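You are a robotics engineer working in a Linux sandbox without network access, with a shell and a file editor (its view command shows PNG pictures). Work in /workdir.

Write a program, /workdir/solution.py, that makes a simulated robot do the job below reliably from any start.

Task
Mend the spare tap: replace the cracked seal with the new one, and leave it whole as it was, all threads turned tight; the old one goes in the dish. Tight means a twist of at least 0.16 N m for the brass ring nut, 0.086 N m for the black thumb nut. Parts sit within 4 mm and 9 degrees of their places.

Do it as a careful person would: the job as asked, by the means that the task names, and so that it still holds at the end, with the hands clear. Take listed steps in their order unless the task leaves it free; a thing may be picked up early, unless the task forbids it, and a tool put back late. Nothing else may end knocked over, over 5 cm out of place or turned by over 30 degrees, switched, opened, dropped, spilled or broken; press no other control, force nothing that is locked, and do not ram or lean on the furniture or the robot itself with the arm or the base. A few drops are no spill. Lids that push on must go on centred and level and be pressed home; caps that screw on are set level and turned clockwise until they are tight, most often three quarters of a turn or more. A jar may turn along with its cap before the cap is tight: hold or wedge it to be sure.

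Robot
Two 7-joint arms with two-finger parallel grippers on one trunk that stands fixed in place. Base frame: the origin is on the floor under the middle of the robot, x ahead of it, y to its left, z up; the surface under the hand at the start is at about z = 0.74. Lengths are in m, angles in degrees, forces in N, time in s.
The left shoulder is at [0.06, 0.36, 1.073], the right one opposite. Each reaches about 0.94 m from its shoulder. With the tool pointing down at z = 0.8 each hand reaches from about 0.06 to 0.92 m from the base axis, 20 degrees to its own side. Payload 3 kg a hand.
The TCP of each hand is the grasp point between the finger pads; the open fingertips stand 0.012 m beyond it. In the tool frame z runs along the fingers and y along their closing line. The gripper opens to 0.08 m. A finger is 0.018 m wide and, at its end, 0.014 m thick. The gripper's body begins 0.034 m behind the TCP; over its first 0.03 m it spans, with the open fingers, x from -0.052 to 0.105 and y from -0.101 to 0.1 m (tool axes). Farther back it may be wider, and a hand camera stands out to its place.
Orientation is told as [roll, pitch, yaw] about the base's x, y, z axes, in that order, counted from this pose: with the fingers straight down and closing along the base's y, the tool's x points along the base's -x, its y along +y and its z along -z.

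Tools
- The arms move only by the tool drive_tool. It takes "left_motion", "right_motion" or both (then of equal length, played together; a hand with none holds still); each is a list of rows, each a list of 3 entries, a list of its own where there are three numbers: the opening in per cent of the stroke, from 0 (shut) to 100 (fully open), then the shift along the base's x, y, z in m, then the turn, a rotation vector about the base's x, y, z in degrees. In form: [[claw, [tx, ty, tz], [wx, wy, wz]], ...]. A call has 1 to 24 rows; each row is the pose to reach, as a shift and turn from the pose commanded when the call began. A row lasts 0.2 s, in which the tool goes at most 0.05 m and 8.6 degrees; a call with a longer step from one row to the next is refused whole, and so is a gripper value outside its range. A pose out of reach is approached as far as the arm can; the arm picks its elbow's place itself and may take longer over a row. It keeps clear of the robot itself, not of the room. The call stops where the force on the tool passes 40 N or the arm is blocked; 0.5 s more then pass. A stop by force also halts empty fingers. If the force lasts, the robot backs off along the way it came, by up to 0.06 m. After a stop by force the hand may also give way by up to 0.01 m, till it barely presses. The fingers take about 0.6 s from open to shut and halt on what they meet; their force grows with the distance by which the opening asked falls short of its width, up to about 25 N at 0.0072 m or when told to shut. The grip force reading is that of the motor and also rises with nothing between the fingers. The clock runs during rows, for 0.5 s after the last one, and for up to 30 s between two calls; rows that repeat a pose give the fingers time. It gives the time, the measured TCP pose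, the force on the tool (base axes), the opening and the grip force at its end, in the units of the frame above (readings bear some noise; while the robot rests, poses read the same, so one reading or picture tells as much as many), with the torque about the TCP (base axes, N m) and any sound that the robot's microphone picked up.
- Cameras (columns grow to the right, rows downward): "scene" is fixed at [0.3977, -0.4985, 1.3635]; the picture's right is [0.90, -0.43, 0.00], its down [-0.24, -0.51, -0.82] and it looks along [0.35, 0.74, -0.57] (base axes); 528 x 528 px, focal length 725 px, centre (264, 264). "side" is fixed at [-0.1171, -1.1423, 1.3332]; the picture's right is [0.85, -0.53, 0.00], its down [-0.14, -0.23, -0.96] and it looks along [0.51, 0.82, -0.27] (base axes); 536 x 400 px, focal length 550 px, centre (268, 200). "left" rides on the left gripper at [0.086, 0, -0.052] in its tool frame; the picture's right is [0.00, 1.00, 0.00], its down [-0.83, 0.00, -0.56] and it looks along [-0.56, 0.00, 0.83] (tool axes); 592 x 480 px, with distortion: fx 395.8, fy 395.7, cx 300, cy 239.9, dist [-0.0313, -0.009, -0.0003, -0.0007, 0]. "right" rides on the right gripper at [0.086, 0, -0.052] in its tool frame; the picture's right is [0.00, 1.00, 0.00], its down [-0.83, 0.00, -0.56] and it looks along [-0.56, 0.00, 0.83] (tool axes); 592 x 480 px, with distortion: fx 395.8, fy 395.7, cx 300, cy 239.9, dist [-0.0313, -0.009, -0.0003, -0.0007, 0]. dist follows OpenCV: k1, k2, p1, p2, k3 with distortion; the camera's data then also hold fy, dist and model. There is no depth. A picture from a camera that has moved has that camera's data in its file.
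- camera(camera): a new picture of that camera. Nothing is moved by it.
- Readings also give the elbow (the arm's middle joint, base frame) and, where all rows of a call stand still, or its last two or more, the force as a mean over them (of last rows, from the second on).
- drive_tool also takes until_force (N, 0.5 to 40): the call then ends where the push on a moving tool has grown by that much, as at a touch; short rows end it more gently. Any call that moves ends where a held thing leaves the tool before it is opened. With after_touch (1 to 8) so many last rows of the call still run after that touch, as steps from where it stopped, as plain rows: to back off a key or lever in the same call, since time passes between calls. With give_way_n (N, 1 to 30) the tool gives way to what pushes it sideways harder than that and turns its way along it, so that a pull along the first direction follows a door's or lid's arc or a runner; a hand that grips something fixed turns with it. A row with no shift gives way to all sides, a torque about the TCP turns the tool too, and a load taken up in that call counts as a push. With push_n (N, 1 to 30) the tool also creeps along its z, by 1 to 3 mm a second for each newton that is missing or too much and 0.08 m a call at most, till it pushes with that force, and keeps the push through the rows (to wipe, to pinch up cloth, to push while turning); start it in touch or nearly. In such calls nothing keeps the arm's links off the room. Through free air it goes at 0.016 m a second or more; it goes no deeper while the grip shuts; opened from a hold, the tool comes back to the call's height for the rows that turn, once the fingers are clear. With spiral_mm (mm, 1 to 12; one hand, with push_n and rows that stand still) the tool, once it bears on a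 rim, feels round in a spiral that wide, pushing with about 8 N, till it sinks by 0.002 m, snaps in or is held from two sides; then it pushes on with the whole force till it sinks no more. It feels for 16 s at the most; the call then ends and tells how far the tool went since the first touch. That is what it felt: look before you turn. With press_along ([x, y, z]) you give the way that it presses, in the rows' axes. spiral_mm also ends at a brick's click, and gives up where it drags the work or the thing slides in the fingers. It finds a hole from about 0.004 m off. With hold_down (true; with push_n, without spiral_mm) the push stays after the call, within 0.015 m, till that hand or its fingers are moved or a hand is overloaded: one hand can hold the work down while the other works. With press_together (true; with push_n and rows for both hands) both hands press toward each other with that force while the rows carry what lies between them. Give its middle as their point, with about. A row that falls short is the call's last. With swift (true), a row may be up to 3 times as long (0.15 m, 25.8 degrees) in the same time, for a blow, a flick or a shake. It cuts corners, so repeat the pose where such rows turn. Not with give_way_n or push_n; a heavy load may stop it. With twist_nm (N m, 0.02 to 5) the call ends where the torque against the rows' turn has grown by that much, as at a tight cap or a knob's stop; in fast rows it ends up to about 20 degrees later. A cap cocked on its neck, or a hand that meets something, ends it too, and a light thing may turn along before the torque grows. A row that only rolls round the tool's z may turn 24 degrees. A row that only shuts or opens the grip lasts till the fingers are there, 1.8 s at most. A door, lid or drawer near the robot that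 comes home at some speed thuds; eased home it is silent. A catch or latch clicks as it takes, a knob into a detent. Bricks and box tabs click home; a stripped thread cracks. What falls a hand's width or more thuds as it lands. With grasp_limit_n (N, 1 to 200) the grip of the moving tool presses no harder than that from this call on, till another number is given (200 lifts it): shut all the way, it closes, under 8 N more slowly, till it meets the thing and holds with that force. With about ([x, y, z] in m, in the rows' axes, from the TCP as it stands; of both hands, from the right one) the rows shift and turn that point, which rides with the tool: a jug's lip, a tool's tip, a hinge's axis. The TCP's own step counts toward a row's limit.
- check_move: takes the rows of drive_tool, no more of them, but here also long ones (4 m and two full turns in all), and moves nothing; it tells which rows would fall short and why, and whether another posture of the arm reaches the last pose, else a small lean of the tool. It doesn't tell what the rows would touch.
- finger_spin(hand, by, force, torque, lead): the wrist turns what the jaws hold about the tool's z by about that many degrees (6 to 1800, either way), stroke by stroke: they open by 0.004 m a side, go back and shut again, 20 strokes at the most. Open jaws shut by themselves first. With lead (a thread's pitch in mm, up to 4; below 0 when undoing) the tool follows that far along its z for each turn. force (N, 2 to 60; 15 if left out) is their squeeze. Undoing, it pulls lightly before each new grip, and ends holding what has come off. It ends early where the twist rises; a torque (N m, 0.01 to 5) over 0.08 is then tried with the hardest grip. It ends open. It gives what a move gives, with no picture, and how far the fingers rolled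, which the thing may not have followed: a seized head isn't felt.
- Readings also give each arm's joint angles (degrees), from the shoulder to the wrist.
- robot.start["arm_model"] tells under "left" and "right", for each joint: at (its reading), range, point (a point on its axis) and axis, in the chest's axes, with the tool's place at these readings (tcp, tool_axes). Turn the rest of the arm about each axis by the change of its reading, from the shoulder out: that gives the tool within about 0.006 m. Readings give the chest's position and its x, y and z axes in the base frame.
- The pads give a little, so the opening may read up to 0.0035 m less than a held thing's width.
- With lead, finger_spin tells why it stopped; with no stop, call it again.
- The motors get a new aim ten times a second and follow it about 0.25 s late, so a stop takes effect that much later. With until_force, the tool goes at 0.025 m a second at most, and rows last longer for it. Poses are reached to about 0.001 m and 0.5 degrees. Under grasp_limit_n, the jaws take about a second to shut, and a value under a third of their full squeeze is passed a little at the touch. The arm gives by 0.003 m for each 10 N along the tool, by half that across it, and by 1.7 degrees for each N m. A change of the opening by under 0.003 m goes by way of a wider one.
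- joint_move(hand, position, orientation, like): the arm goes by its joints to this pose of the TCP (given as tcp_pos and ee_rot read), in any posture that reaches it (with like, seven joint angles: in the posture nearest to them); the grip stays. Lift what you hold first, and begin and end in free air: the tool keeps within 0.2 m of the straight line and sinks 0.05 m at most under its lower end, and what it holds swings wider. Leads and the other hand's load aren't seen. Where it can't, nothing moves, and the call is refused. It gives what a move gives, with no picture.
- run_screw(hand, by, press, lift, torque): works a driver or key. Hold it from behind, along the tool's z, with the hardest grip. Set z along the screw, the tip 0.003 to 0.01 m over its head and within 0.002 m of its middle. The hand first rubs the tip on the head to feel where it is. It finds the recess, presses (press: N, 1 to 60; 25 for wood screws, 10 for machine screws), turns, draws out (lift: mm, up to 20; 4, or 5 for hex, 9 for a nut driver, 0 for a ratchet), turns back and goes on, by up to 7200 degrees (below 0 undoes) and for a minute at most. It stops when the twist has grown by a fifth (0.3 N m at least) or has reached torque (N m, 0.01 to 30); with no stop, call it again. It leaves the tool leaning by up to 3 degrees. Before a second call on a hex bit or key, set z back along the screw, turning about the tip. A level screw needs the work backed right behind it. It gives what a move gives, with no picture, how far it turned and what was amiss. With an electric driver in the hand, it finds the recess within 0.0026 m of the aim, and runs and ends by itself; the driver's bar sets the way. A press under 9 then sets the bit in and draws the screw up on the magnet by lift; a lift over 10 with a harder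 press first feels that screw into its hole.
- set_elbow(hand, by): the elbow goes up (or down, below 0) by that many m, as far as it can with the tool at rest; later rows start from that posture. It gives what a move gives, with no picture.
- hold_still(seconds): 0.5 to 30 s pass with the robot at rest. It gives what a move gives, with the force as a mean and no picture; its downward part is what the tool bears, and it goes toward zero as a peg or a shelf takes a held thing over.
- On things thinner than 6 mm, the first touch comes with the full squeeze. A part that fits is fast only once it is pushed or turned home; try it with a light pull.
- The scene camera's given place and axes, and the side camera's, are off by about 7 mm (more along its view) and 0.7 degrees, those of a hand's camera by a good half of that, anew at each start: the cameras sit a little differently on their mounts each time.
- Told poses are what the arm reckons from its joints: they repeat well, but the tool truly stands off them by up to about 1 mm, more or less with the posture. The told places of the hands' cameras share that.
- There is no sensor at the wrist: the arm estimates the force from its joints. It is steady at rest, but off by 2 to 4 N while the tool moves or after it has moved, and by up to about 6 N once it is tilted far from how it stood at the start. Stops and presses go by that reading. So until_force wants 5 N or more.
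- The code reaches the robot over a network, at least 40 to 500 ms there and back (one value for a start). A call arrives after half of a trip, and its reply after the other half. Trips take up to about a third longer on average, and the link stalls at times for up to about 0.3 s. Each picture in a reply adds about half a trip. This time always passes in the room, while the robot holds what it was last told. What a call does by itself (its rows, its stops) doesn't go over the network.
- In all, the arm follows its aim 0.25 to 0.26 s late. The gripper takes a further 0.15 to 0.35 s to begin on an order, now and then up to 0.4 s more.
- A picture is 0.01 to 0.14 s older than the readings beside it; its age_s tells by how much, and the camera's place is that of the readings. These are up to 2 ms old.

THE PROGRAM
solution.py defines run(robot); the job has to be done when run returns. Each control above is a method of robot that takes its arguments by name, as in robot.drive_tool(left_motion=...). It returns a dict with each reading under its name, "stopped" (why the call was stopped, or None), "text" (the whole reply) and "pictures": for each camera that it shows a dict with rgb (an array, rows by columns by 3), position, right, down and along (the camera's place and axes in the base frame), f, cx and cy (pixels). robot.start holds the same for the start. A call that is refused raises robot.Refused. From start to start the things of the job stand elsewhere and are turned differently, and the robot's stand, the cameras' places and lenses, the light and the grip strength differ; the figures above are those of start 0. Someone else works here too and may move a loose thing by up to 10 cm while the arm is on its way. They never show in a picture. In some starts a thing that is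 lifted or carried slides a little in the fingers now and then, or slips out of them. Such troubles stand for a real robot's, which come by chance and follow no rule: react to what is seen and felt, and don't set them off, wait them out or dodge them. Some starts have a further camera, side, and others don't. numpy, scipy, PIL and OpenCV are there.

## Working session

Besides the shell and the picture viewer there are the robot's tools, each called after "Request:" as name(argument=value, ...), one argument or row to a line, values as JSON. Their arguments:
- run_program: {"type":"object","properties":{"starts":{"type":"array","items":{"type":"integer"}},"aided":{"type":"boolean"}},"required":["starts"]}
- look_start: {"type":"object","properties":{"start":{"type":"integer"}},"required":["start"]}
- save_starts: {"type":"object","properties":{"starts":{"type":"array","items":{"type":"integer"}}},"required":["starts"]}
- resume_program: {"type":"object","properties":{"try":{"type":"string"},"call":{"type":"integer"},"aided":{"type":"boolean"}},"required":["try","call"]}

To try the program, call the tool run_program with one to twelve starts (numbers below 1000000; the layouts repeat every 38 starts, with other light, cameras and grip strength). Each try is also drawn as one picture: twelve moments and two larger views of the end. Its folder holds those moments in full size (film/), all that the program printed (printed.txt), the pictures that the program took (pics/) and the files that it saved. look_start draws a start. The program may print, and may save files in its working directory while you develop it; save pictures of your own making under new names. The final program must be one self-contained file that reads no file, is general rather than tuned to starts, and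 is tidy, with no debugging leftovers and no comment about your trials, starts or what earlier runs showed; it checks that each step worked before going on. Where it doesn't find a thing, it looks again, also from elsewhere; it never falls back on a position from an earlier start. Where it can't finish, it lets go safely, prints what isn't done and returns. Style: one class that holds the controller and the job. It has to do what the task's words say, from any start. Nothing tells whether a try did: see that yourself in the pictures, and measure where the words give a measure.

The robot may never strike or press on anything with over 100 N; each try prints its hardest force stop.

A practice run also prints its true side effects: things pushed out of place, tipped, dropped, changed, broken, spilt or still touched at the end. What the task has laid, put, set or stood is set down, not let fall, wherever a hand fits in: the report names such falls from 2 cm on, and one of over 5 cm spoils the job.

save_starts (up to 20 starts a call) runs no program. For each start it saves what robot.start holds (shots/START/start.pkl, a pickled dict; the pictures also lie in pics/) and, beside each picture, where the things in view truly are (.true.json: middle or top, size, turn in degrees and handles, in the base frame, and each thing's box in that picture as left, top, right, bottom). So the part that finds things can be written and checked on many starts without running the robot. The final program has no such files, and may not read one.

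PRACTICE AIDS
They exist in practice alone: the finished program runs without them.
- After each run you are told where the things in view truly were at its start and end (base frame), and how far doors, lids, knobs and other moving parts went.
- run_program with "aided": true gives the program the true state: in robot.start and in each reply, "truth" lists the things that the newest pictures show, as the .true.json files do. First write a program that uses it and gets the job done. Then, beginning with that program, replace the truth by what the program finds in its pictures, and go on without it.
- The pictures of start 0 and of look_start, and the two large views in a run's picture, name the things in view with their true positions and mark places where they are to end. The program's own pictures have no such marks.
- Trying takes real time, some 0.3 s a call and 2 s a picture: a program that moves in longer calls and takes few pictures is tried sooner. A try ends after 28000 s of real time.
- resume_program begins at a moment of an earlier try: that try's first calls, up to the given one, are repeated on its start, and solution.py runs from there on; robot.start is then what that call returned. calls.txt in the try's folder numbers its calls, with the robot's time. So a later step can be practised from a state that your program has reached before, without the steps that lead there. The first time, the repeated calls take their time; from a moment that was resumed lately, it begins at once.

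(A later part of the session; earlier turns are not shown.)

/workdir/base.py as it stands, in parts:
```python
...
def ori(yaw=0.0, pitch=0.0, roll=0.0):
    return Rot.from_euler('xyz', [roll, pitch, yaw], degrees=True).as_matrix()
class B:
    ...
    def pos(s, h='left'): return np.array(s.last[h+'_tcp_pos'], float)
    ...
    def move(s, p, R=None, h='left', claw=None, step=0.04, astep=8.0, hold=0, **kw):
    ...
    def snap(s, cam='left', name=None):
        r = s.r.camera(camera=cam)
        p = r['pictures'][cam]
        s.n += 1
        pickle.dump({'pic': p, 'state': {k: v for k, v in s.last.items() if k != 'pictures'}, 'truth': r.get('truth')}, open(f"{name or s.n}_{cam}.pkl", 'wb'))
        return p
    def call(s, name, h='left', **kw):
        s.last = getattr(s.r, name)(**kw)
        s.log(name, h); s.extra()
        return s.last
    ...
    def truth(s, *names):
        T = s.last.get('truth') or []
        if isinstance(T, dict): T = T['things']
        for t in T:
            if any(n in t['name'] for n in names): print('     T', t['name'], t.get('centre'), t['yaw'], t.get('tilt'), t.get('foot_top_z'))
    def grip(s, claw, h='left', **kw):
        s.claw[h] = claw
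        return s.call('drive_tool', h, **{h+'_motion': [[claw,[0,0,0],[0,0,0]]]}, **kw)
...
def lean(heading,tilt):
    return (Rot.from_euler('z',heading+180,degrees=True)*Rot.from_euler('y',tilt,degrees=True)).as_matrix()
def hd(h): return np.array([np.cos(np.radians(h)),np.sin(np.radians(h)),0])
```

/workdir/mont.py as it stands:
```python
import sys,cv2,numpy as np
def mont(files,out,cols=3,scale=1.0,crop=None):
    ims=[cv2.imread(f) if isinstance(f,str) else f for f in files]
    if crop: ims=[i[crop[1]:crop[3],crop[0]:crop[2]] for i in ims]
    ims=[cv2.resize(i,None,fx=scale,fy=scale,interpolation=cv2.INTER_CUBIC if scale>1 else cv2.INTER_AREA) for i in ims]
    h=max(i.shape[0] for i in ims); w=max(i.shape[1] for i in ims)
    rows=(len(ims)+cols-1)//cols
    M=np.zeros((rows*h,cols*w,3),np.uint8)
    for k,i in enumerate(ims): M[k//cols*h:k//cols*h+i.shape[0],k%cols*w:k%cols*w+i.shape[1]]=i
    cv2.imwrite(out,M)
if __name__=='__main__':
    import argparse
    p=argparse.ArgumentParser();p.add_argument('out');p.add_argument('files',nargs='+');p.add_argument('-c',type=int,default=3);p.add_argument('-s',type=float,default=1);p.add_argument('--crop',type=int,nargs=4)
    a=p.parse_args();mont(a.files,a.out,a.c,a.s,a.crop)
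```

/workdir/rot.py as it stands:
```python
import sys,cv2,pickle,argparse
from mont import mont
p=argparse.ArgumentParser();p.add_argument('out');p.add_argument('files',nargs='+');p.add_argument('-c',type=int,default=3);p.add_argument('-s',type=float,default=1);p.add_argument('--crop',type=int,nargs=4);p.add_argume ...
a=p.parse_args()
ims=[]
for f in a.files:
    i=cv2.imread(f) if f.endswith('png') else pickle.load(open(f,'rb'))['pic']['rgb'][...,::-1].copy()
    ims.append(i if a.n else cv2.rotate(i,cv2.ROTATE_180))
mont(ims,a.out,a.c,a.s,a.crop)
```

View /workdir/v/a.png

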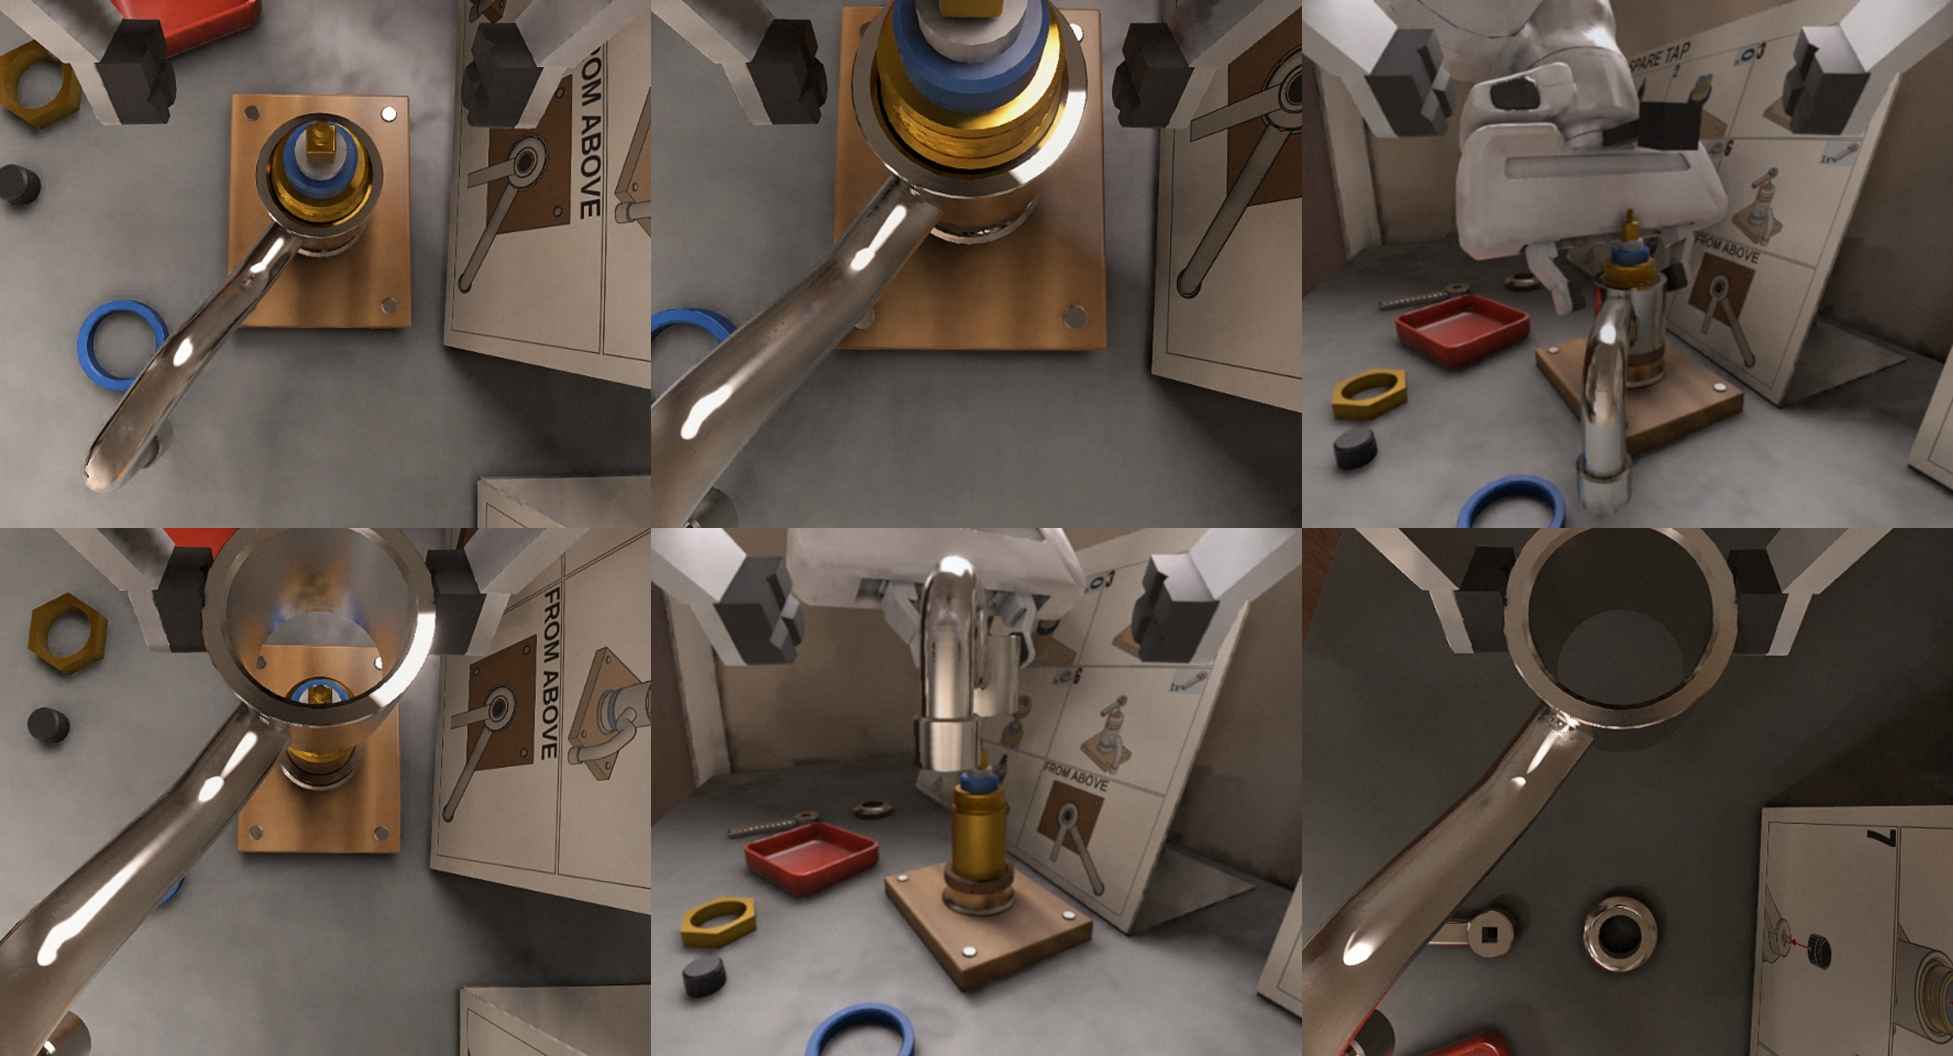

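```bash
cd /workdir; cat > e8.py <<'E'
def run(robot):
    b = B(robot); b.claw['left']=0
    A=np.array([0.7955,0.115,0])
    R=lean(-90,30)
    b.call('hold_still',seconds=15); b.truth('spout')
    P=np.array([0.80,0.58,0])
    b.move([0.76,0.55,0.93],lean(-60,30)); R=lean(-60,30); P=np.array([0.80,0.49,0]);R=lean(-100,30)
    b.move(P+[0,0,0.93],lean(-90,30)@np.eye(3)); R=lean(-90,30)
    P=np.array([0.79,0.545,0]); b.move(P+[0,0,0.93],R)
    b.move(P+[0,0,0.80],R); b.truth('spout'); b.move(P+[0,0,0.775],R,step=0.004,until_force=6); b.truth('spout')
    b.grip(90); b.truth('spout'); b.move(P+[0,0,0.92],R); b.snap()
    R=lean(-60,50); G=A-hd(-60)*0.005
    b.move(G+[0,0,0.90],R,claw=85); b.snap()
    b.move(G+[0,0,0.83],R,until_force=8); b.snap()
    b.move(G+[0,0,0.7866],R,step=0.005,until_force=6); b.snap(); b.snap('right')
    b.grip(0); b.call('hold_still',seconds=1); b.truth('cracked')
    for z in (0.789,0.793,0.80,0.81,0.83,0.85,0.87,0.90):
        b.move(G+[0,0,z],R,step=0.003); b.truth('cracked')
    b.snap(); b.snap('right')
E
cat base.py e8.py > solution.py
```

```text
(no output)
```

Request:
resume_program(
  try="runs/010_start1",
  call=124,
  aided=true,
)

```text
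start 1: the program ran to its end; ended at 564 s after 28 calls; force stops 0; side effects: mt worn is still touched; picture: runs/011_start1/film.png
truly, at the start (base frame, m): new seal middle [0.685, 0.039, 0.744], turned -109.0 degrees; swivel spout middle [0.759, 0.063, 0.814], turned -125.0 degrees; chrome handle middle [0.761, 0.115, 0.858], turned -90.0 degrees; brass ring nut middle [0.795, 0.115, 0.832], turned -90.0 degrees; chrome dome middle [0.795, 0.115, 0.845], turned -90.0 degrees; black thumb nut middle [0.795, 0.115, 0.871], turned -90.0 degrees; cracked seal middle [0.795, 0.115, 0.775], turned -90.0 degrees; dish inside top [0.705, 0.261, 0.744], turned -68.0 degrees; short siphon middle [0.76, -0.17, 0.827], turned -90.0 degrees; air valve middle [0.64, -0.19, 0.756], turned -90.0 degrees; wooden valve holder middle [0.64, -0.19, 0.748], turned -90.0 degrees; pump chamber middle [0.725, -0.27, 0.764], turned -90.0 degrees; neck gasket middle [0.635, -0.285, 0.747], turned -90.0 degrees; wooden siphon holder middle [0.76, -0.17, 0.77], turned -90.0 degrees; dish middle [0.705, 0.261, 0.751], turned -68.0 degrees; small pump flask middle [0.76, -0.423, 0.817], turned -90.0 degrees
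truly, at the end (base frame, m): new seal middle [0.685, 0.039, 0.744], turned -109.0 degrees; swivel spout middle [0.753, 0.485, 0.774], turned -124.0 degrees; chrome handle middle [0.686, 0.38, 0.746], turned -90.0 degrees; brass ring nut middle [0.629, 0.191, 0.746], turned -3.0 degrees; chrome dome middle [0.8, 0.38, 0.746], turned -90.0 degrees; black thumb nut middle [0.619, 0.13, 0.747], turned -108.0 degrees; cracked seal middle [0.795, 0.115, 0.89], turned -90.0 degrees; dish inside top [0.705, 0.261, 0.744], turned -68.0 degrees; short siphon middle [0.76, -0.17, 0.827], turned -90.0 degrees; tap leaflet middle [0.95, 0.245, 0.883], turned -93.0 degrees; dish middle [0.705, 0.261, 0.751], turned -68.0 degrees; wooden siphon holder middle [0.76, -0.17, 0.77], turned -90.0 degrees; pump chamber middle [0.725, -0.27, 0.764], turned -90.0 degrees; flask leaflet middle [0.957, -0.245, 0.883], turned -90.0 degrees
.7933, 0.1191, 0.7866] r=[0.1, 50.2, 119.7] F=[-1.1, 0.7, 3.0] T=[0.05, 0.01, 0.21] w=0.0677 gf=0.1 q=[21.8, 55.8, -9.0, 82.8, 93.6, 37.5, 60.2] stop=None
[548.3] drive_tool: p=[0.7932, 0.119, 0.7864] r=[0.1, 50.1, 119.8] F=[-1.2, 0.3, 2.1] T=[0.04, 0.04, 0.22] w=0.0485 gf=21.2 q=[21.8, 55.8, -9.0, 82.9, 93.6, 37.5, 60.3] stop=None
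[549.9] hold_still: p=[0.7932, 0.119, 0.7864] r=[0.1, 50.1, 119.7] F=[-1.5, 0.3, 1.9] T=[0.01, 0.01, 0.24] w=0.0485 gf=21.8 q=[21.8, 55.8, -9.0, 82.9, 93.6, 37.5, 60.3] stop=None
     T cracked seal [0.795, 0.115, 0.776] -90.0 0 [0.772, 0.781]
[550.8] move: p=[0.793, 0.119, 0.7895] r=[-0.6, 50.3, 119.7] F=[-1.7, 1.0, 1.3] T=[-0.13, -0.08, 0.04] w=0.0485 gf=21.7 q=[21.9, 55.3, -8.8, 83.3, 94.4, 36.8, 59.6] stop=None
     T cracked seal [0.795, 0.115, 0.779] -90.0 1 [0.774, 0.784]
[551.8] move: p=[0.7936, 0.1193, 0.7932] r=[0.1, 50.1, 120.2] F=[-0.5, 1.4, 1.0] T=[-0.23, 0.1, 0.09] w=0.0485 gf=22.3 q=[21.9, 54.9, -9.0, 83.5, 93.5, 37.1, 60.8] stop=None
     T cracked seal [0.795, 0.115, 0.783] -90.0 0 [0.778, 0.788]
[553.1] move: p=[0.793, 0.1195, 0.7989] r=[-0.1, 49.6, 119.6] F=[1.2, 0.3, -0.7] T=[-0.05, -0.09, 0.05] w=0.0485 gf=21.8 q=[22.2, 54.2, -9.3, 84.0, 92.3, 37.3, 61.6] stop=None
     T cracked seal [0.794, 0.115, 0.788] -90.0 1 [0.784, 0.793]
[554.5] move: p=[0.7928, 0.1192, 0.8109] r=[0.0, 50.2, 120.2] F=[-0.9, 0.8, 0.6] T=[-0.11, -0.07, 0.07] w=0.0485 gf=22.2 q=[22.2, 52.6, -9.2, 85.0, 92.5, 37.2, 61.8] stop=None
     T cracked seal [0.795, 0.115, 0.8] -90.0 0 [0.796, 0.805]
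[556.6] move: p=[0.7926, 0.1198, 0.8293] r=[0.1, 50.2, 120.2] F=[-1.2, 0.3, 1.5] T=[0.03, -0.18, 0.15] w=0.0485 gf=22.0 q=[23.6, 50.6, -11.1, 86.4, 92.1, 38.1, 63.4] stop=None
     T cracked seal [0.794, 0.115, 0.819] -90.0 0 [0.814, 0.824]
[558.6] move: p=[0.7932, 0.1189, 0.8508] r=[-0.2, 49.7, 119.6] F=[-0.7, 0.4, 2.1] T=[0.15, -0.09, 0.08] w=0.0485 gf=21.8 q=[24.2, 48.2, -11.8, 87.5, 89.6, 38.5, 65.7] stop=None
     T cracked seal [0.795, 0.115, 0.84] -90.0 1 [0.835, 0.845]
[560.7] move: p=[0.7931, 0.1192, 0.8694] r=[0.1, 50.2, 120.3] F=[-0.7, -0.6, 1.5] T=[0.06, -0.16, 0.07] w=0.0485 gf=21.9 q=[24.3, 46.1, -11.9, 88.7, 88.9, 38.4, 67.0] stop=None
     T cracked seal [0.795, 0.115, 0.859] -90.0 0 [0.854, 0.864]
[563.5] move: p=[0.7928, 0.1192, 0.9004] r=[-0.1, 49.8, 119.6] F=[0.5, 0.4, 1.5] T=[0.22, -0.01, 0.1] w=0.0485 gf=21.8 q=[25.0, 42.8, -12.8, 90.0, 85.4, 39.1, 70.4] stop=None
     T cracked seal [0.795, 0.115, 0.89] -90.0 1 [0.885, 0.895]
```

```bash
cd /workdir; R=$(ls -d runs/*|tail -1); cut -c1-150 $R/printed.txt | head -28; tail -1 $R/calls.txt; python3 rot.py v/a.png $R/{1,2,4}_left.pkl $R/5_right.pkl $R/6_left.pkl $R/7_right.pkl -c 3 -s 1.1
```

```text
[526.6] hold_still: p=[0.8001, 0.4999, 0.9303] r=[-0.1, 29.8, 89.9] F=[-0.2, 0.1, 0.0] T=[0.24, -0.12, 0.27] w=0.0486 gf=22.0 q=[-1.9, 58.6, -31.0, 54
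     T swivel spout [0.764, 0.442, 0.921] -125.0 3 [0.882, 0.96]
[528.0] move: p=[0.7591, 0.5504, 0.9299] r=[0.1, 29.9, 119.8] F=[1.2, 0.1, -0.4] T=[0.26, 0.15, 0.19] w=0.0486 gf=22.1 q=[6.5, 45.1, -38.0, 84.3, 61.8
[529.5] move: p=[0.8005, 0.4903, 0.9296] r=[0.2, 30.1, 90.3] F=[0.6, 1.8, 0.5] T=[0.24, -0.08, 0.18] w=0.0486 gf=22.4 q=[-0.9, 58.1, -31.0, 55.9, 53.7
[530.5] move: p=[0.7907, 0.544, 0.93] r=[0.0, 30.1, 90.1] F=[1.1, -1.2, -0.6] T=[0.37, -0.03, 0.17] w=0.0486 gf=21.8 q=[-6.9, 60.8, -30.5, 50.2, 52.9,
[532.0] move: p=[0.7901, 0.5459, 0.8015] r=[-0.2, 29.8, 89.8] F=[1.5, 0.5, 0.9] T=[0.18, 0.04, -0.06] w=0.0486 gf=22.4 q=[-8.5, 71.3, -26.6, 48.7, 53.
     T swivel spout [0.754, 0.487, 0.789] -124.0 7 [0.744, 0.834]
[534.1] move: p=[0.789, 0.5449, 0.7807] r=[0.1, 30.1, 89.8] F=[0.0, 0.9, 2.6] T=[0.21, -0.13, 0.3] w=0.0485 gf=21.9 q=[-9.3, 73.8, -25.7, 46.8, 53.6, 
     T swivel spout [0.753, 0.485, 0.774] -124.0 0 [0.74, 0.809]
[535.2] drive_tool: p=[0.789, 0.5449, 0.7806] r=[0.1, 30.1, 89.9] F=[0.2, 0.9, 2.6] T=[0.06, 0.04, 0.21] w=0.0716 gf=0.0 q=[-9.3, 73.7, -25.7, 46.8, 5
     T swivel spout [0.753, 0.485, 0.774] -124.0 0 [0.74, 0.809]
[536.6] move: p=[0.791, 0.5451, 0.92] r=[0.0, 29.9, 90.0] F=[1.0, 0.4, 1.0] T=[0.14, -0.12, 0.05] w=0.0716 gf=0.1 q=[-8.4, 60.7, -26.7, 50.6, 49.8, 89
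[539.7] move: p=[0.7931, 0.1195, 0.8998] r=[0.1, 49.8, 120.4] F=[-0.3, 1.5, 2.0] T=[-0.03, -0.16, 0.15] w=0.0677 gf=0.0 q=[25.8, 42.9, -13.7, 90.0, 86
[543.4] move: p=[0.7921, 0.1191, 0.83] r=[0.1, 49.9, 120.2] F=[-1.4, 0.3, 2.9] T=[0.26, -0.02, 0.34] w=0.0677 gf=0.1 q=[23.4, 50.4, -10.6, 86.4, 91.3,
[546.1] move: p=[0.7933, 0.1191, 0.7866] r=[0.1, 50.2, 119.7] F=[-1.1, 0.7, 3.0] T=[0.05, 0.01, 0.21] w=0.0677 gf=0.1 q=[21.8, 55.8, -9.0, 82.8, 93.6,
[548.3] drive_tool: p=[0.7932, 0.119, 0.7864] r=[0.1, 50.1, 119.8] F=[-1.2, 0.3, 2.1] T=[0.04, 0.04, 0.22] w=0.0485 gf=21.2 q=[21.8, 55.8, -9.0, 82.9,
[549.9] hold_still: p=[0.7932, 0.119, 0.7864] r=[0.1, 50.1, 119.7] F=[-1.5, 0.3, 1.9] T=[0.01, 0.01, 0.24] w=0.0485 gf=21.8 q=[21.8, 55.8, -9.0, 82.9,
     T cracked seal [0.795, 0.115, 0.776] -90.0 0 [0.772, 0.781]
[550.8] move: p=[0.793, 0.119, 0.7895] r=[-0.6, 50.3, 119.7] F=[-1.7, 1.0, 1.3] T=[-0.13, -0.08, 0.04] w=0.0485 gf=21.7 q=[21.9, 55.3, -8.8, 83.3, 94.
     T cracked seal [0.795, 0.115, 0.779] -90.0 1 [0.774, 0.784]
[551.8] move: p=[0.7936, 0.1193, 0.7932] r=[0.1, 50.1, 120.2] F=[-0.5, 1.4, 1.0] T=[-0.23, 0.1, 0.09] w=0.0485 gf=22.3 q=[21.9, 54.9, -9.0, 83.5, 93.5
     T cracked seal [0.795, 0.115, 0.783] -90.0 0 [0.778, 0.788]
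[553.1] move: p=[0.793, 0.1195, 0.7989] r=[-0.1, 49.6, 119.6] F=[1.2, 0.3, -0.7] T=[-0.05, -0.09, 0.05] w=0.0485 gf=21.8 q=[22.2, 54.2, -9.3, 84.0, 92
     T cracked seal [0.794, 0.115, 0.788] -90.0 1 [0.784, 0.793]
[554.5] move: p=[0.7928, 0.1192, 0.8109] r=[0.0, 50.2, 120.2] F=[-0.9, 0.8, 0.6] T=[-0.11, -0.07, 0.07] w=0.0485 gf=22.2 q=[22.2, 52.6, -9.2, 85.0, 92
     T cracked seal [0.795, 0.115, 0.8] -90.0 0 [0.796, 0.805]
[556.6] move: p=[0.7926, 0.1198, 0.8293] r=[0.1, 50.2, 120.2] F=[-1.2, 0.3, 1.5] T=[0.03, -0.18, 0.15] w=0.0485 gf=22.0 q=[23.6, 50.6, -11.1, 86.4, 92
     T cracked seal [0.794, 0.115, 0.819] -90.0 0 [0.814, 0.824]
152 563.9 s camera
```

View /workdir/v/a.png

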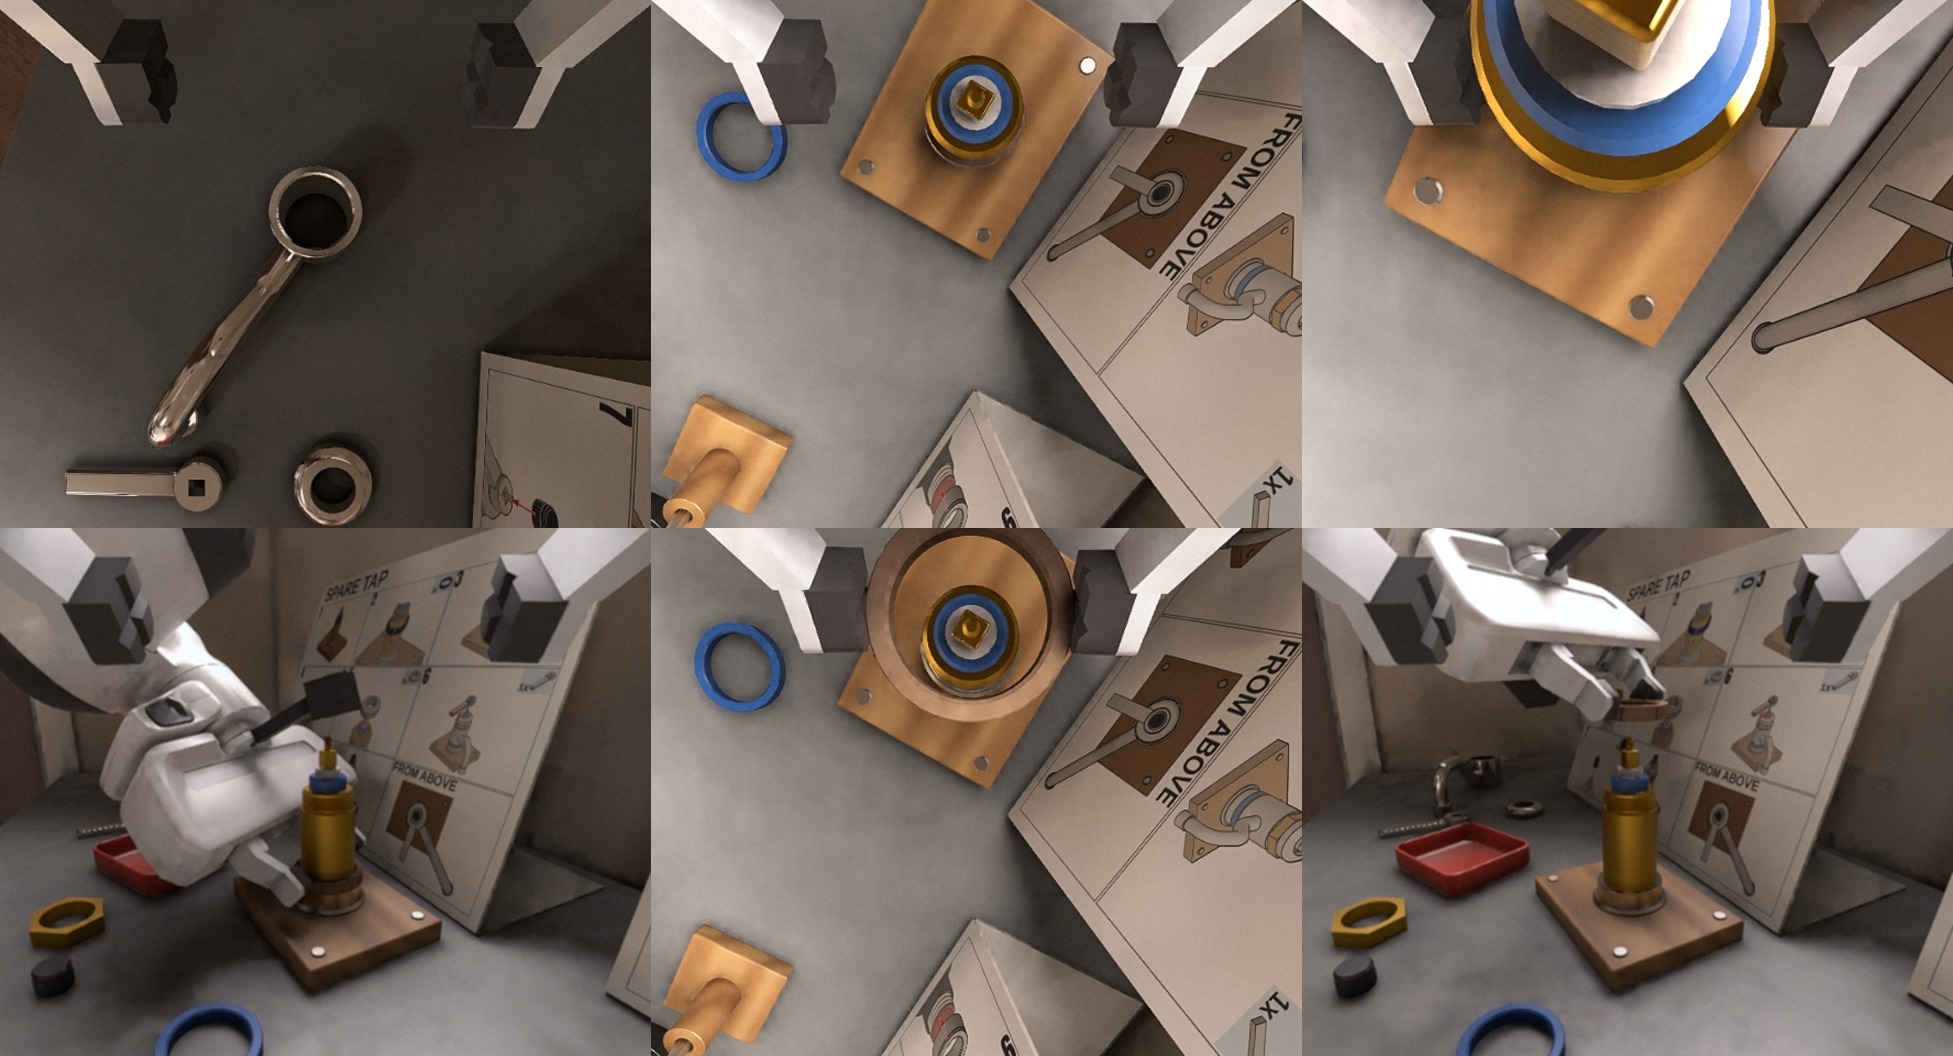

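```bash
cd /workdir; cat > e9.py <<'E'
def run(robot):
    b = B(robot); b.claw['left']=0
    A=np.array([0.7955,0.115,0])
    R=lean(-60,50); off=-hd(-60)*0.005; G=A+off
    b.move([0.55,-0.3,1.0], ori(0,0), h='right')
    S=np.array([0.62,0.30,0])
    b.move(S+[0,0,0.9],R); b.move(S+[0,0,0.77],R); b.move(S+[0,0,0.752],R,step=0.004,until_force=5); b.grip(80); b.truth('cracked')
    b.move(S+[0,0,0.86],R)
    N=np.array([0.685,0.039,0])+off
    b.move(N+[0,0,0.86],R); b.snap(); b.move(N+[0,0,0.757],R,until_force=6); b.grip(0); b.truth('new seal')
    b.move(N+[0,0,0.90],R); b.move(G+[0,0,0.90],R); b.snap(); b.truth('new seal')
    b.move(G+[0,0,0.78],R,step=0.005,until_force=6); b.truth('new seal')
    b.grip(80); b.move(G+[0,0,0.92],R); b.snap(); b.truth('new seal')
    b.move([0.74,0.3,0.95],ori(90,0)); b.move([0.74,0.4,0.95],ori(0,0)); b.move([0.74,0.45,0.93],ori(-124,0),claw=50)
    P=np.array([0.753,0.485,0])-0.063*hd(-124)+0.055*hd(-124)
    b.move(P+[0,0,0.86],ori(-124,0)); b.snap()
    b.move(P+[0,0,0.772],ori(-124,0),until_force=6); b.snap(); b.grip(0); b.truth('spout')
    b.move(P+[0,0,0.92],ori(-124,0)); b.snap(); b.truth('spout')
    G=A+0.055*hd(-125)
    b.move(G+[0,0,0.92],ori(-125,0)); b.snap(); b.truth('spout')
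    b.move(G+[0,0,0.805],ori(-125,0),step=0.005,until_force=6); b.snap(); b.truth('spout')
    b.grip(50); b.move(G+[0,0,0.93],ori(-125,0)); b.truth('spout')
    b.move([0.70,-0.04,0.93], ori(60,-40), h='right')
    P=np.array([0.629,0.191,0])
    b.move(P+[0,0,0.9],ori(-30,0),claw=80); b.move(P+[0,0,0.754],ori(-33,0),until_force=6); b.grip(0); b.truth('ring nut')
    b.move(P+[0,0,0.9],ori(-33,0)); b.move(A+[0,0,0.9],ori(60,0)); b.snap(); b.truth('ring nut')
    b.move(A+[0,0,0.842],ori(60,0),step=0.004,until_force=6); b.snap(); b.snap('right'); b.truth('ring nut')
E
cat base.py e9.py > solution.py
```

```text
(no output)
```

Request:
resume_program(
  try="runs/011_start1",
  call=152,
  aided=true,
)

```text
start 1: the program ran to its end; ended at 643 s after 43 calls; force stops 0; side effects: mt nut is still touched; picture: runs/012_start1/film.png
truly, at the start (base frame, m): new seal middle [0.685, 0.039, 0.744], turned -109.0 degrees; swivel spout middle [0.759, 0.063, 0.814], turned -125.0 degrees; chrome handle middle [0.761, 0.115, 0.858], turned -90.0 degrees; brass ring nut middle [0.795, 0.115, 0.832], turned -90.0 degrees; chrome dome middle [0.795, 0.115, 0.845], turned -90.0 degrees; black thumb nut middle [0.795, 0.115, 0.871], turned -90.0 degrees; cracked seal middle [0.795, 0.115, 0.775], turned -90.0 degrees; dish inside top [0.705, 0.261, 0.744], turned -68.0 degrees; short siphon middle [0.76, -0.17, 0.827], turned -90.0 degrees; air valve middle [0.64, -0.19, 0.756], turned -90.0 degrees; wooden valve holder middle [0.64, -0.19, 0.748], turned -90.0 degrees; pump chamber middle [0.725, -0.27, 0.764], turned -90.0 degrees; neck gasket middle [0.635, -0.285, 0.747], turned -90.0 degrees; wooden siphon holder middle [0.76, -0.17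, 0.77], turned -90.0 degrees; dish middle [0.705, 0.261, 0.751], turned -68.0 degrees; small pump flask middle [0.76, -0.423, 0.817], turned -90.0 degrees
truly, at the end (base frame, m): new seal middle [0.795, 0.115, 0.775], turned -108.0 degrees; swivel spout middle [0.755, 0.06, 0.839], turned -127.0 degrees; chrome handle middle [0.686, 0.38, 0.746], turned -90.0 degrees; brass ring nut middle [0.796, 0.116, 0.869], turned 90.0 degrees; chrome dome middle [0.8, 0.38, 0.746], turned -90.0 degrees; black thumb nut middle [0.619, 0.13, 0.747], turned -108.0 degrees; cracked seal middle [0.622, 0.296, 0.744], turned -90.0 degrees; dish inside top [0.705, 0.261, 0.744], turned -68.0 degrees; short siphon middle [0.76, -0.17, 0.827], turned -90.0 degrees; tap leaflet middle [0.95, 0.245, 0.883], turned -93.0 degrees; dish middle [0.705, 0.261, 0.751], turned -68.0 degrees; wooden siphon holder middle [0.76, -0.17, 0.77], turned -90.0 degrees; pump chamber middle [0.725, -0.27, 0.764], turned -90.0 degrees; flask leaflet middle [0.957, -0.245, 0.883], turned -90.0 degrees
truly, parts that move: door lever turns from 0 (shut) to 40 (open) degrees: -0 at the start, -0 to -0 on the way, -0 at the end
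-3.3, 63.3, -101.2] stop=None
     T swivel spout [0.76, 0.064, 0.923] -125.0 0 [0.888, 0.958]
[618.6] move: p=[0.7636, 0.0694, 0.854] r=[0.1, 0.1, -125.1] F=[0.9, 0.2, 1.3] T=[0.3, 0.05, 0.06] w=0.0168 gf=22.0 q=[21.0, 53.7, 2.1, 68.2, -2.1, 58.1, -101.7] stop=stopped in row 16 (left hand): the force on the tool changed by as much as was asked; the commanded pose now lies on the row's line, as far along as the tool got
     T swivel spout [0.759, 0.063, 0.856] -125.0 4 [0.816, 0.897]
[620.0] drive_tool: p=[0.7638, 0.0693, 0.8542] r=[0.1, 0.1, -125.1] F=[0.9, 0.5, 2.7] T=[0.28, -0.03, 0.0] w=0.0399 gf=0.0 q=[21.0, 53.7, 2.1, 68.2, -2.1, 58.0, -101.7] stop=None
[621.1] move: p=[0.7638, 0.0703, 0.9301] r=[-0.1, 0.0, -125.1] F=[0.6, 0.3, 2.2] T=[0.09, 0.1, 0.1] w=0.0399 gf=0.1 q=[20.6, 48.0, 2.8, 66.7, -2.3, 65.4, -101.7] stop=None
     T swivel spout [0.756, 0.059, 0.839] -126.0 11 [0.787, 0.891]
[623.7] move: p=[0.6998, -0.0402, 0.9304] r=[0.0, -40.2, 59.8] F=[-1.8, -1.5, -1.6] T=[0.19, -0.18, 0.31] w=0.0801 gf=0.1 q=[0.7, 32.8, 29.1, 108.7, 43.0, 12.4, -78.4] stop=None
[626.8] move: p=[0.6289, 0.1907, 0.9008] r=[-0.2, -0.4, -29.5] F=[1.8, -1.1, 2.1] T=[0.37, 0.0, 0.16] w=0.0639 gf=0.1 q=[31.4, 21.3, -15.3, 117.8, 8.8, 41.6, -19.0] stop=None
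[633.3] move: p=[0.6294, 0.1915, 0.7537] r=[0.1, 0.3, -33.3] F=[-0.9, -0.4, 1.9] T=[0.36, -0.26, 0.2] w=0.0639 gf=0.0 q=[26.6, 39.2, -9.3, 114.6, 12.6, 27.4, -25.2] stop=None
[635.0] drive_tool: p=[0.6293, 0.1915, 0.7533] r=[0.1, 0.3, -33.2] F=[-0.5, -0.5, 1.7] T=[0.35, -0.32, 0.27] w=0.0445 gf=22.0 q=[26.6, 39.3, -9.4, 114.6, 12.6, 27.3, -25.2] stop=None
     T brass ring nut [0.629, 0.191, 0.746] -3.0 0 [0.74, 0.752]
[636.6] move: p=[0.6291, 0.191, 0.9004] r=[0.1, -0.1, -33.2] F=[0.7, 0.5, 1.2] T=[0.07, -0.1, -0.02] w=0.0445 gf=21.4 q=[30.9, 21.4, -14.8, 117.6, 7.9, 41.9, -22.0] stop=None
[639.8] move: p=[0.7954, 0.1147, 0.8995] r=[-0.3, -0.1, 59.6] F=[-0.5, -0.3, 2.6] T=[0.02, -0.21, 0.18] w=0.0445 gf=21.9 q=[32.8, 56.3, -24.6, 60.8, 22.1, 66.7, 69.2] stop=None
     T brass ring nut [0.795, 0.115, 0.892] 90.0 1 [0.885, 0.898]
[642.4] move: p=[0.7955, 0.1153, 0.8762] r=[-0.2, -0.3, 60.2] F=[0.0, -0.1, 2.2] T=[0.21, -0.31, 0.21] w=0.0445 gf=22.0 q=[32.6, 58.1, -24.1, 61.0, 22.3, 64.7, 69.7] stop=stopped in row 9 (left hand): the force on the tool changed by as much as was asked; the commanded pose now lies on the row's line, as far along as the tool got
     T brass ring nut [0.795, 0.116, 0.869] 90.0 1 [0.862, 0.875]
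```

```bash
cd /workdir; R=$(ls -d runs/*|tail -1); sed -e 's/ T=\[[^]]*\]//' -e 's/ gf=.*stop=/ /' $R/printed.txt | cut -c1-130 | head -42; tail -1 $R/calls.txt; python3 rot.py v/a.png $R/{2,4,6,7,8,10}_left.pkl -c 3 -s 1
```

```text
[566.5] move: p=[0.5496, -0.3, 1.0] r=[0.2, -0.1, -0.1] F=[-1.4, 0.1, -1.3] w=0.0801 None
[568.5] move: p=[0.6195, 0.2998, 0.8999] r=[0.6, 50.2, 120.5] F=[-1.2, 0.3, 3.8] w=0.0485 None
[570.1] move: p=[0.62, 0.3007, 0.7699] r=[0.0, 49.9, 120.0] F=[0.3, 1.5, 1.1] w=0.0485 None
[571.9] move: p=[0.6202, 0.2999, 0.7553] r=[-0.1, 49.9, 119.9] F=[-1.5, 0.7, 4.3] w=0.0485 stopped in row 5 (left hand): the force
[573.2] drive_tool: p=[0.6202, 0.2998, 0.7553] r=[-0.1, 49.9, 119.9] F=[-0.1, -0.1, 2.0] w=0.0644 None
     T cracked seal [0.622, 0.296, 0.744] -90.0 0 [0.74, 0.749]
[574.4] move: p=[0.6204, 0.2999, 0.8599] r=[0.0, 49.7, 120.0] F=[-1.4, 0.1, 2.0] w=0.0644 None
[576.5] move: p=[0.6821, 0.0426, 0.86] r=[-0.1, 50.3, 119.9] F=[-2.1, 1.1, 1.0] w=0.0644 None
[581.5] move: p=[0.6824, 0.0442, 0.7575] r=[-0.4, 50.0, 119.6] F=[0.9, -1.2, 2.1] w=0.0644 None
[583.3] drive_tool: p=[0.6824, 0.0443, 0.7571] r=[-0.4, 50.0, 119.6] F=[0.5, -1.4, 2.6] w=0.0485 None
     T new seal [0.685, 0.039, 0.745] -109.0 0 [0.74, 0.749]
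[584.7] move: p=[0.6821, 0.0428, 0.8992] r=[0.2, 50.0, 120.2] F=[-1.6, 0.8, 0.7] w=0.0485 None
[586.2] move: p=[0.7932, 0.1197, 0.9011] r=[0.2, 50.1, 120.2] F=[-0.4, 0.5, 0.9] w=0.0485 None
     T new seal [0.796, 0.114, 0.888] -109.0 0 [0.884, 0.893]
[590.0] move: p=[0.7936, 0.1188, 0.8403] r=[0.2, 50.1, 120.2] F=[-1.8, 0.7, 2.3] w=0.0485 stopped in row 15 (left hand): the force
     T new seal [0.796, 0.113, 0.827] -109.0 6 [0.819, 0.836]
[591.3] drive_tool: p=[0.7937, 0.1197, 0.8402] r=[0.2, 50.1, 120.2] F=[-1.4, 0.1, 2.2] w=0.0644 None
[592.4] move: p=[0.7927, 0.1186, 0.9197] r=[0.3, 50.0, 120.3] F=[-0.5, 0.6, 2.0] w=0.0644 None
     T new seal [0.796, 0.114, 0.823] -109.0 16 [0.809, 0.837]
[595.6] move: p=[0.7409, 0.2993, 0.9497] r=[-0.1, -0.3, 89.6] F=[-0.1, 0.1, 2.1] w=0.0644 None
[598.7] move: p=[0.7391, 0.4007, 0.9504] r=[-0.1, 0.2, 0.0] F=[1.9, -0.3, 1.7] w=0.0644 None
[602.5] move: p=[0.7407, 0.4497, 0.9304] r=[-0.1, 0.0, -123.8] F=[1.4, 0.8, 1.3] w=0.0405 None
[603.9] move: p=[0.7565, 0.4916, 0.8598] r=[-0.1, 0.1, -124.2] F=[1.4, 1.0, 2.4] w=0.0405 None
[608.4] move: p=[0.758, 0.4917, 0.7712] r=[0.3, -0.2, -123.7] F=[0.3, 1.6, 2.7] w=0.0405 None
[609.9] drive_tool: p=[0.758, 0.4918, 0.7713] r=[0.3, -0.2, -123.7] F=[0.3, 1.6, 2.4] w=0.0168 None
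     T swivel spout [0.753, 0.485, 0.774] -124.0 0 [0.74, 0.809]
[611.5] move: p=[0.7571, 0.4911, 0.92] r=[-0.2, 0.0, -124.1] F=[0.3, 0.0, 0.6] w=0.0168 None
     T swivel spout [0.753, 0.485, 0.923] -124.0 1 [0.888, 0.958]
[614.5] move: p=[0.7646, 0.0702, 0.92] r=[0.5, 0.2, -125.1] F=[1.1, 0.5, -1.4] w=0.0168 None
     T swivel spout [0.76, 0.064, 0.923] -125.0 0 [0.888, 0.958]
[618.6] move: p=[0.7636, 0.0694, 0.854] r=[0.1, 0.1, -125.1] F=[0.9, 0.2, 1.3] w=0.0168 stopped in row 16 (left hand): the force o
     T swivel spout [0.759, 0.063, 0.856] -125.0 4 [0.816, 0.897]
[620.0] drive_tool: p=[0.7638, 0.0693, 0.8542] r=[0.1, 0.1, -125.1] F=[0.9, 0.5, 2.7] w=0.0399 None
[621.1] move: p=[0.7638, 0.0703, 0.9301] r=[-0.1, 0.0, -125.1] F=[0.6, 0.3, 2.2] w=0.0399 None
     T swivel spout [0.756, 0.059, 0.839] -126.0 11 [0.787, 0.891]
[623.7] move: p=[0.6998, -0.0402, 0.9304] r=[0.0, -40.2, 59.8] F=[-1.8, -1.5, -1.6] w=0.0801 None
[626.8] move: p=[0.6289, 0.1907, 0.9008] r=[-0.2, -0.4, -29.5] F=[1.8, -1.1, 2.1] w=0.0639 None
[633.3] move: p=[0.6294, 0.1915, 0.7537] r=[0.1, 0.3, -33.3] F=[-0.9, -0.4, 1.9] w=0.0639 None
[635.0] drive_tool: p=[0.6293, 0.1915, 0.7533] r=[0.1, 0.3, -33.2] F=[-0.5, -0.5, 1.7] w=0.0445 None
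     T brass ring nut [0.629, 0.191, 0.746] -3.0 0 [0.74, 0.752]
[636.6] move: p=[0.6291, 0.191, 0.9004] r=[0.1, -0.1, -33.2] F=[0.7, 0.5, 1.2] w=0.0445 None
[639.8] move: p=[0.7954, 0.1147, 0.8995] r=[-0.3, -0.1, 59.6] F=[-0.5, -0.3, 2.6] w=0.0445 None
195 642.8 s camera
```

View /workdir/v/a.png

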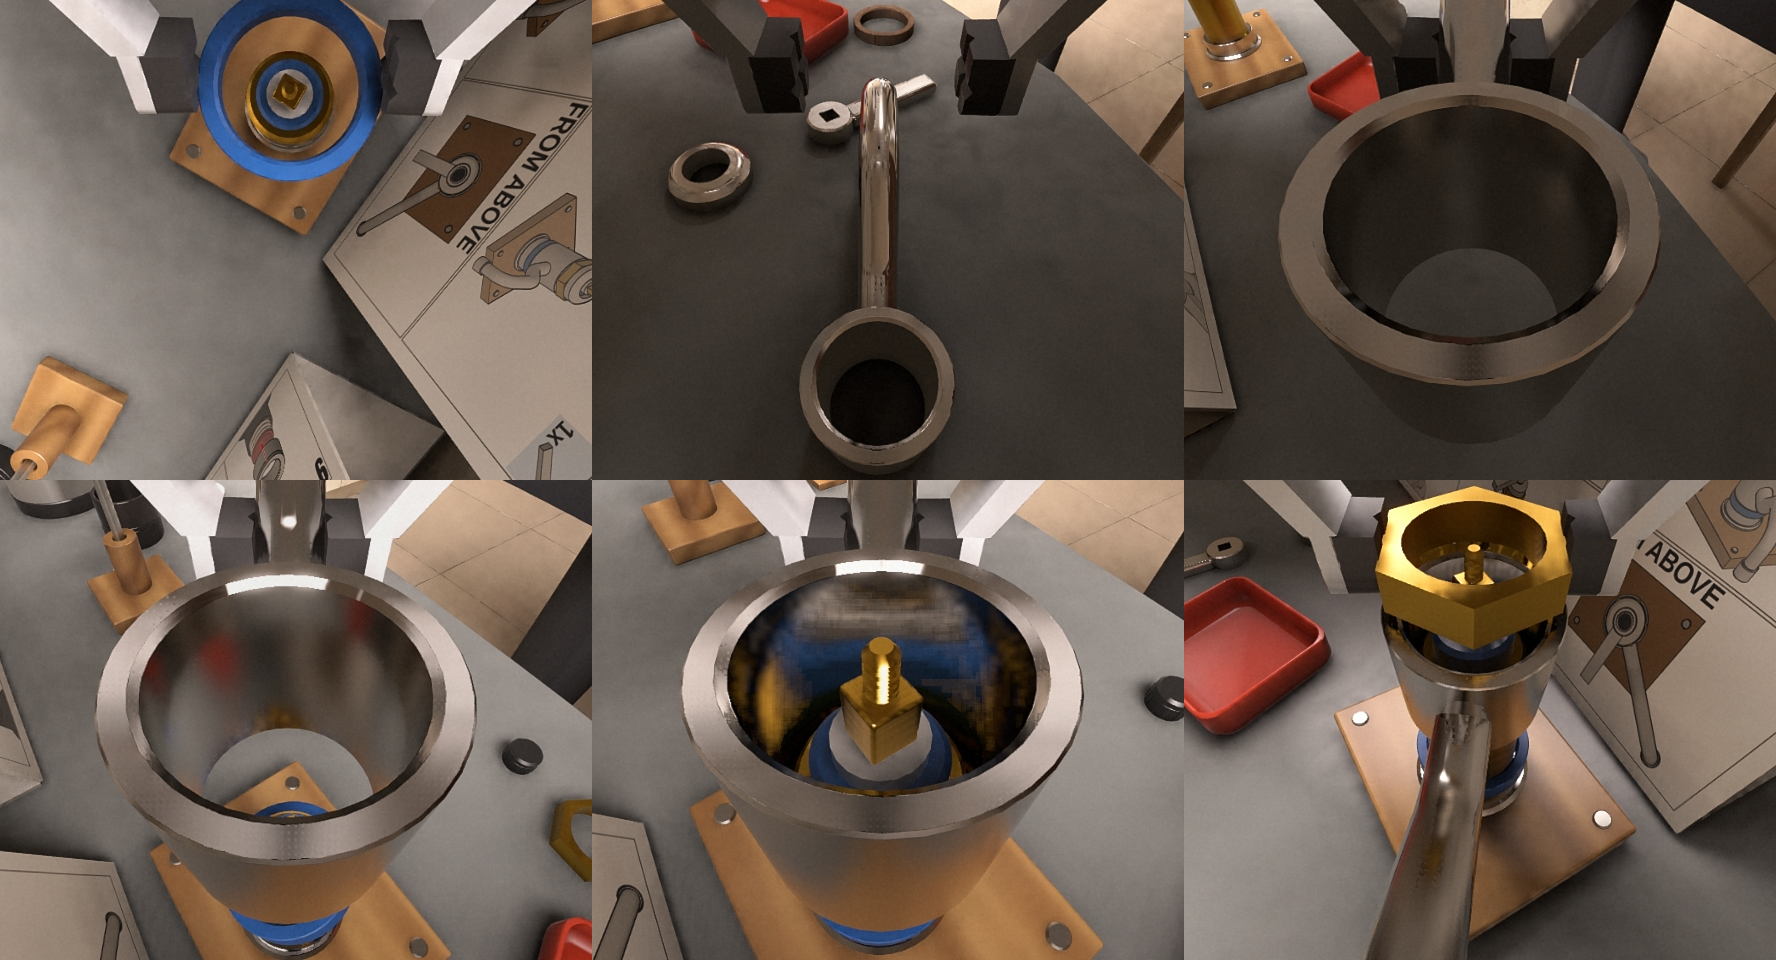

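```bash
cd /workdir; grep -n "" runs/011_start1/calls.txt | tail -16; cat > e10.py <<'E'
def run(robot):
    b = B(robot); b.claw['left']=0
    np.set_printoptions(precision=2,suppress=True)
    cmd=b.pos().copy(); p0=cmd.copy()
    def step(d,n=1,hold=0,**kw):
        nonlocal cmd
        d=np.array(d)*1e-3
        rows=[[0,(d*(i+1)/n).tolist(),[0,0,0]] for i in range(n)]; rows+=[rows[-1]]*hold
        b.last=robot.drive_tool(left_motion=rows,**kw); cmd=cmd+d
        print('cmd',(cmd-p0)*1e3,'meas',(b.pos()-p0)*1e3,'F',b.last['left_contact_force'],b.last['left_ee_rot'],b.last['stopped'] and 'STOP')
    for ax in (hd(-60),hd(30)):
        for s in [1]*5+[-1]*10+[1]*5:
            step(ax*0.35*s,1,2)
    step([0,0,100],20)
    for d in ([0,0,0],[0.2,0,0],[0.2,0,0],[0.2,0,0],[-.2,0,0],[-.2,0,0],[-.2,0,0],[0,0,-3],[0,0,-3],[0,0,-3],[0,0,3],[0,0,30],[30,30,0],[-30,-30,0],[0,0,0],[0,0,0],[0,0,-20],[0,0,0]):
        step(d,max(1,int(np.linalg.norm(d)/5)))
E
cat base.py e10.py > solution.py
```

```text
137:137 543.5 s camera
138:138 546.1 s drive_tool
139:139 546.2 s camera
140:140 546.5 s camera
141:141 548.3 s drive_tool
142:142 549.9 s hold_still
143:143 550.8 s drive_tool
144:144 551.8 s drive_tool
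145:145 553.1 s drive_tool
146:146 554.5 s drive_tool
147:147 556.6 s drive_tool
148:148 558.6 s drive_tool
149:149 560.7 s drive_tool
150:150 563.5 s drive_tool
151:151 563.7 s camera
152:152 563.9 s camera
```

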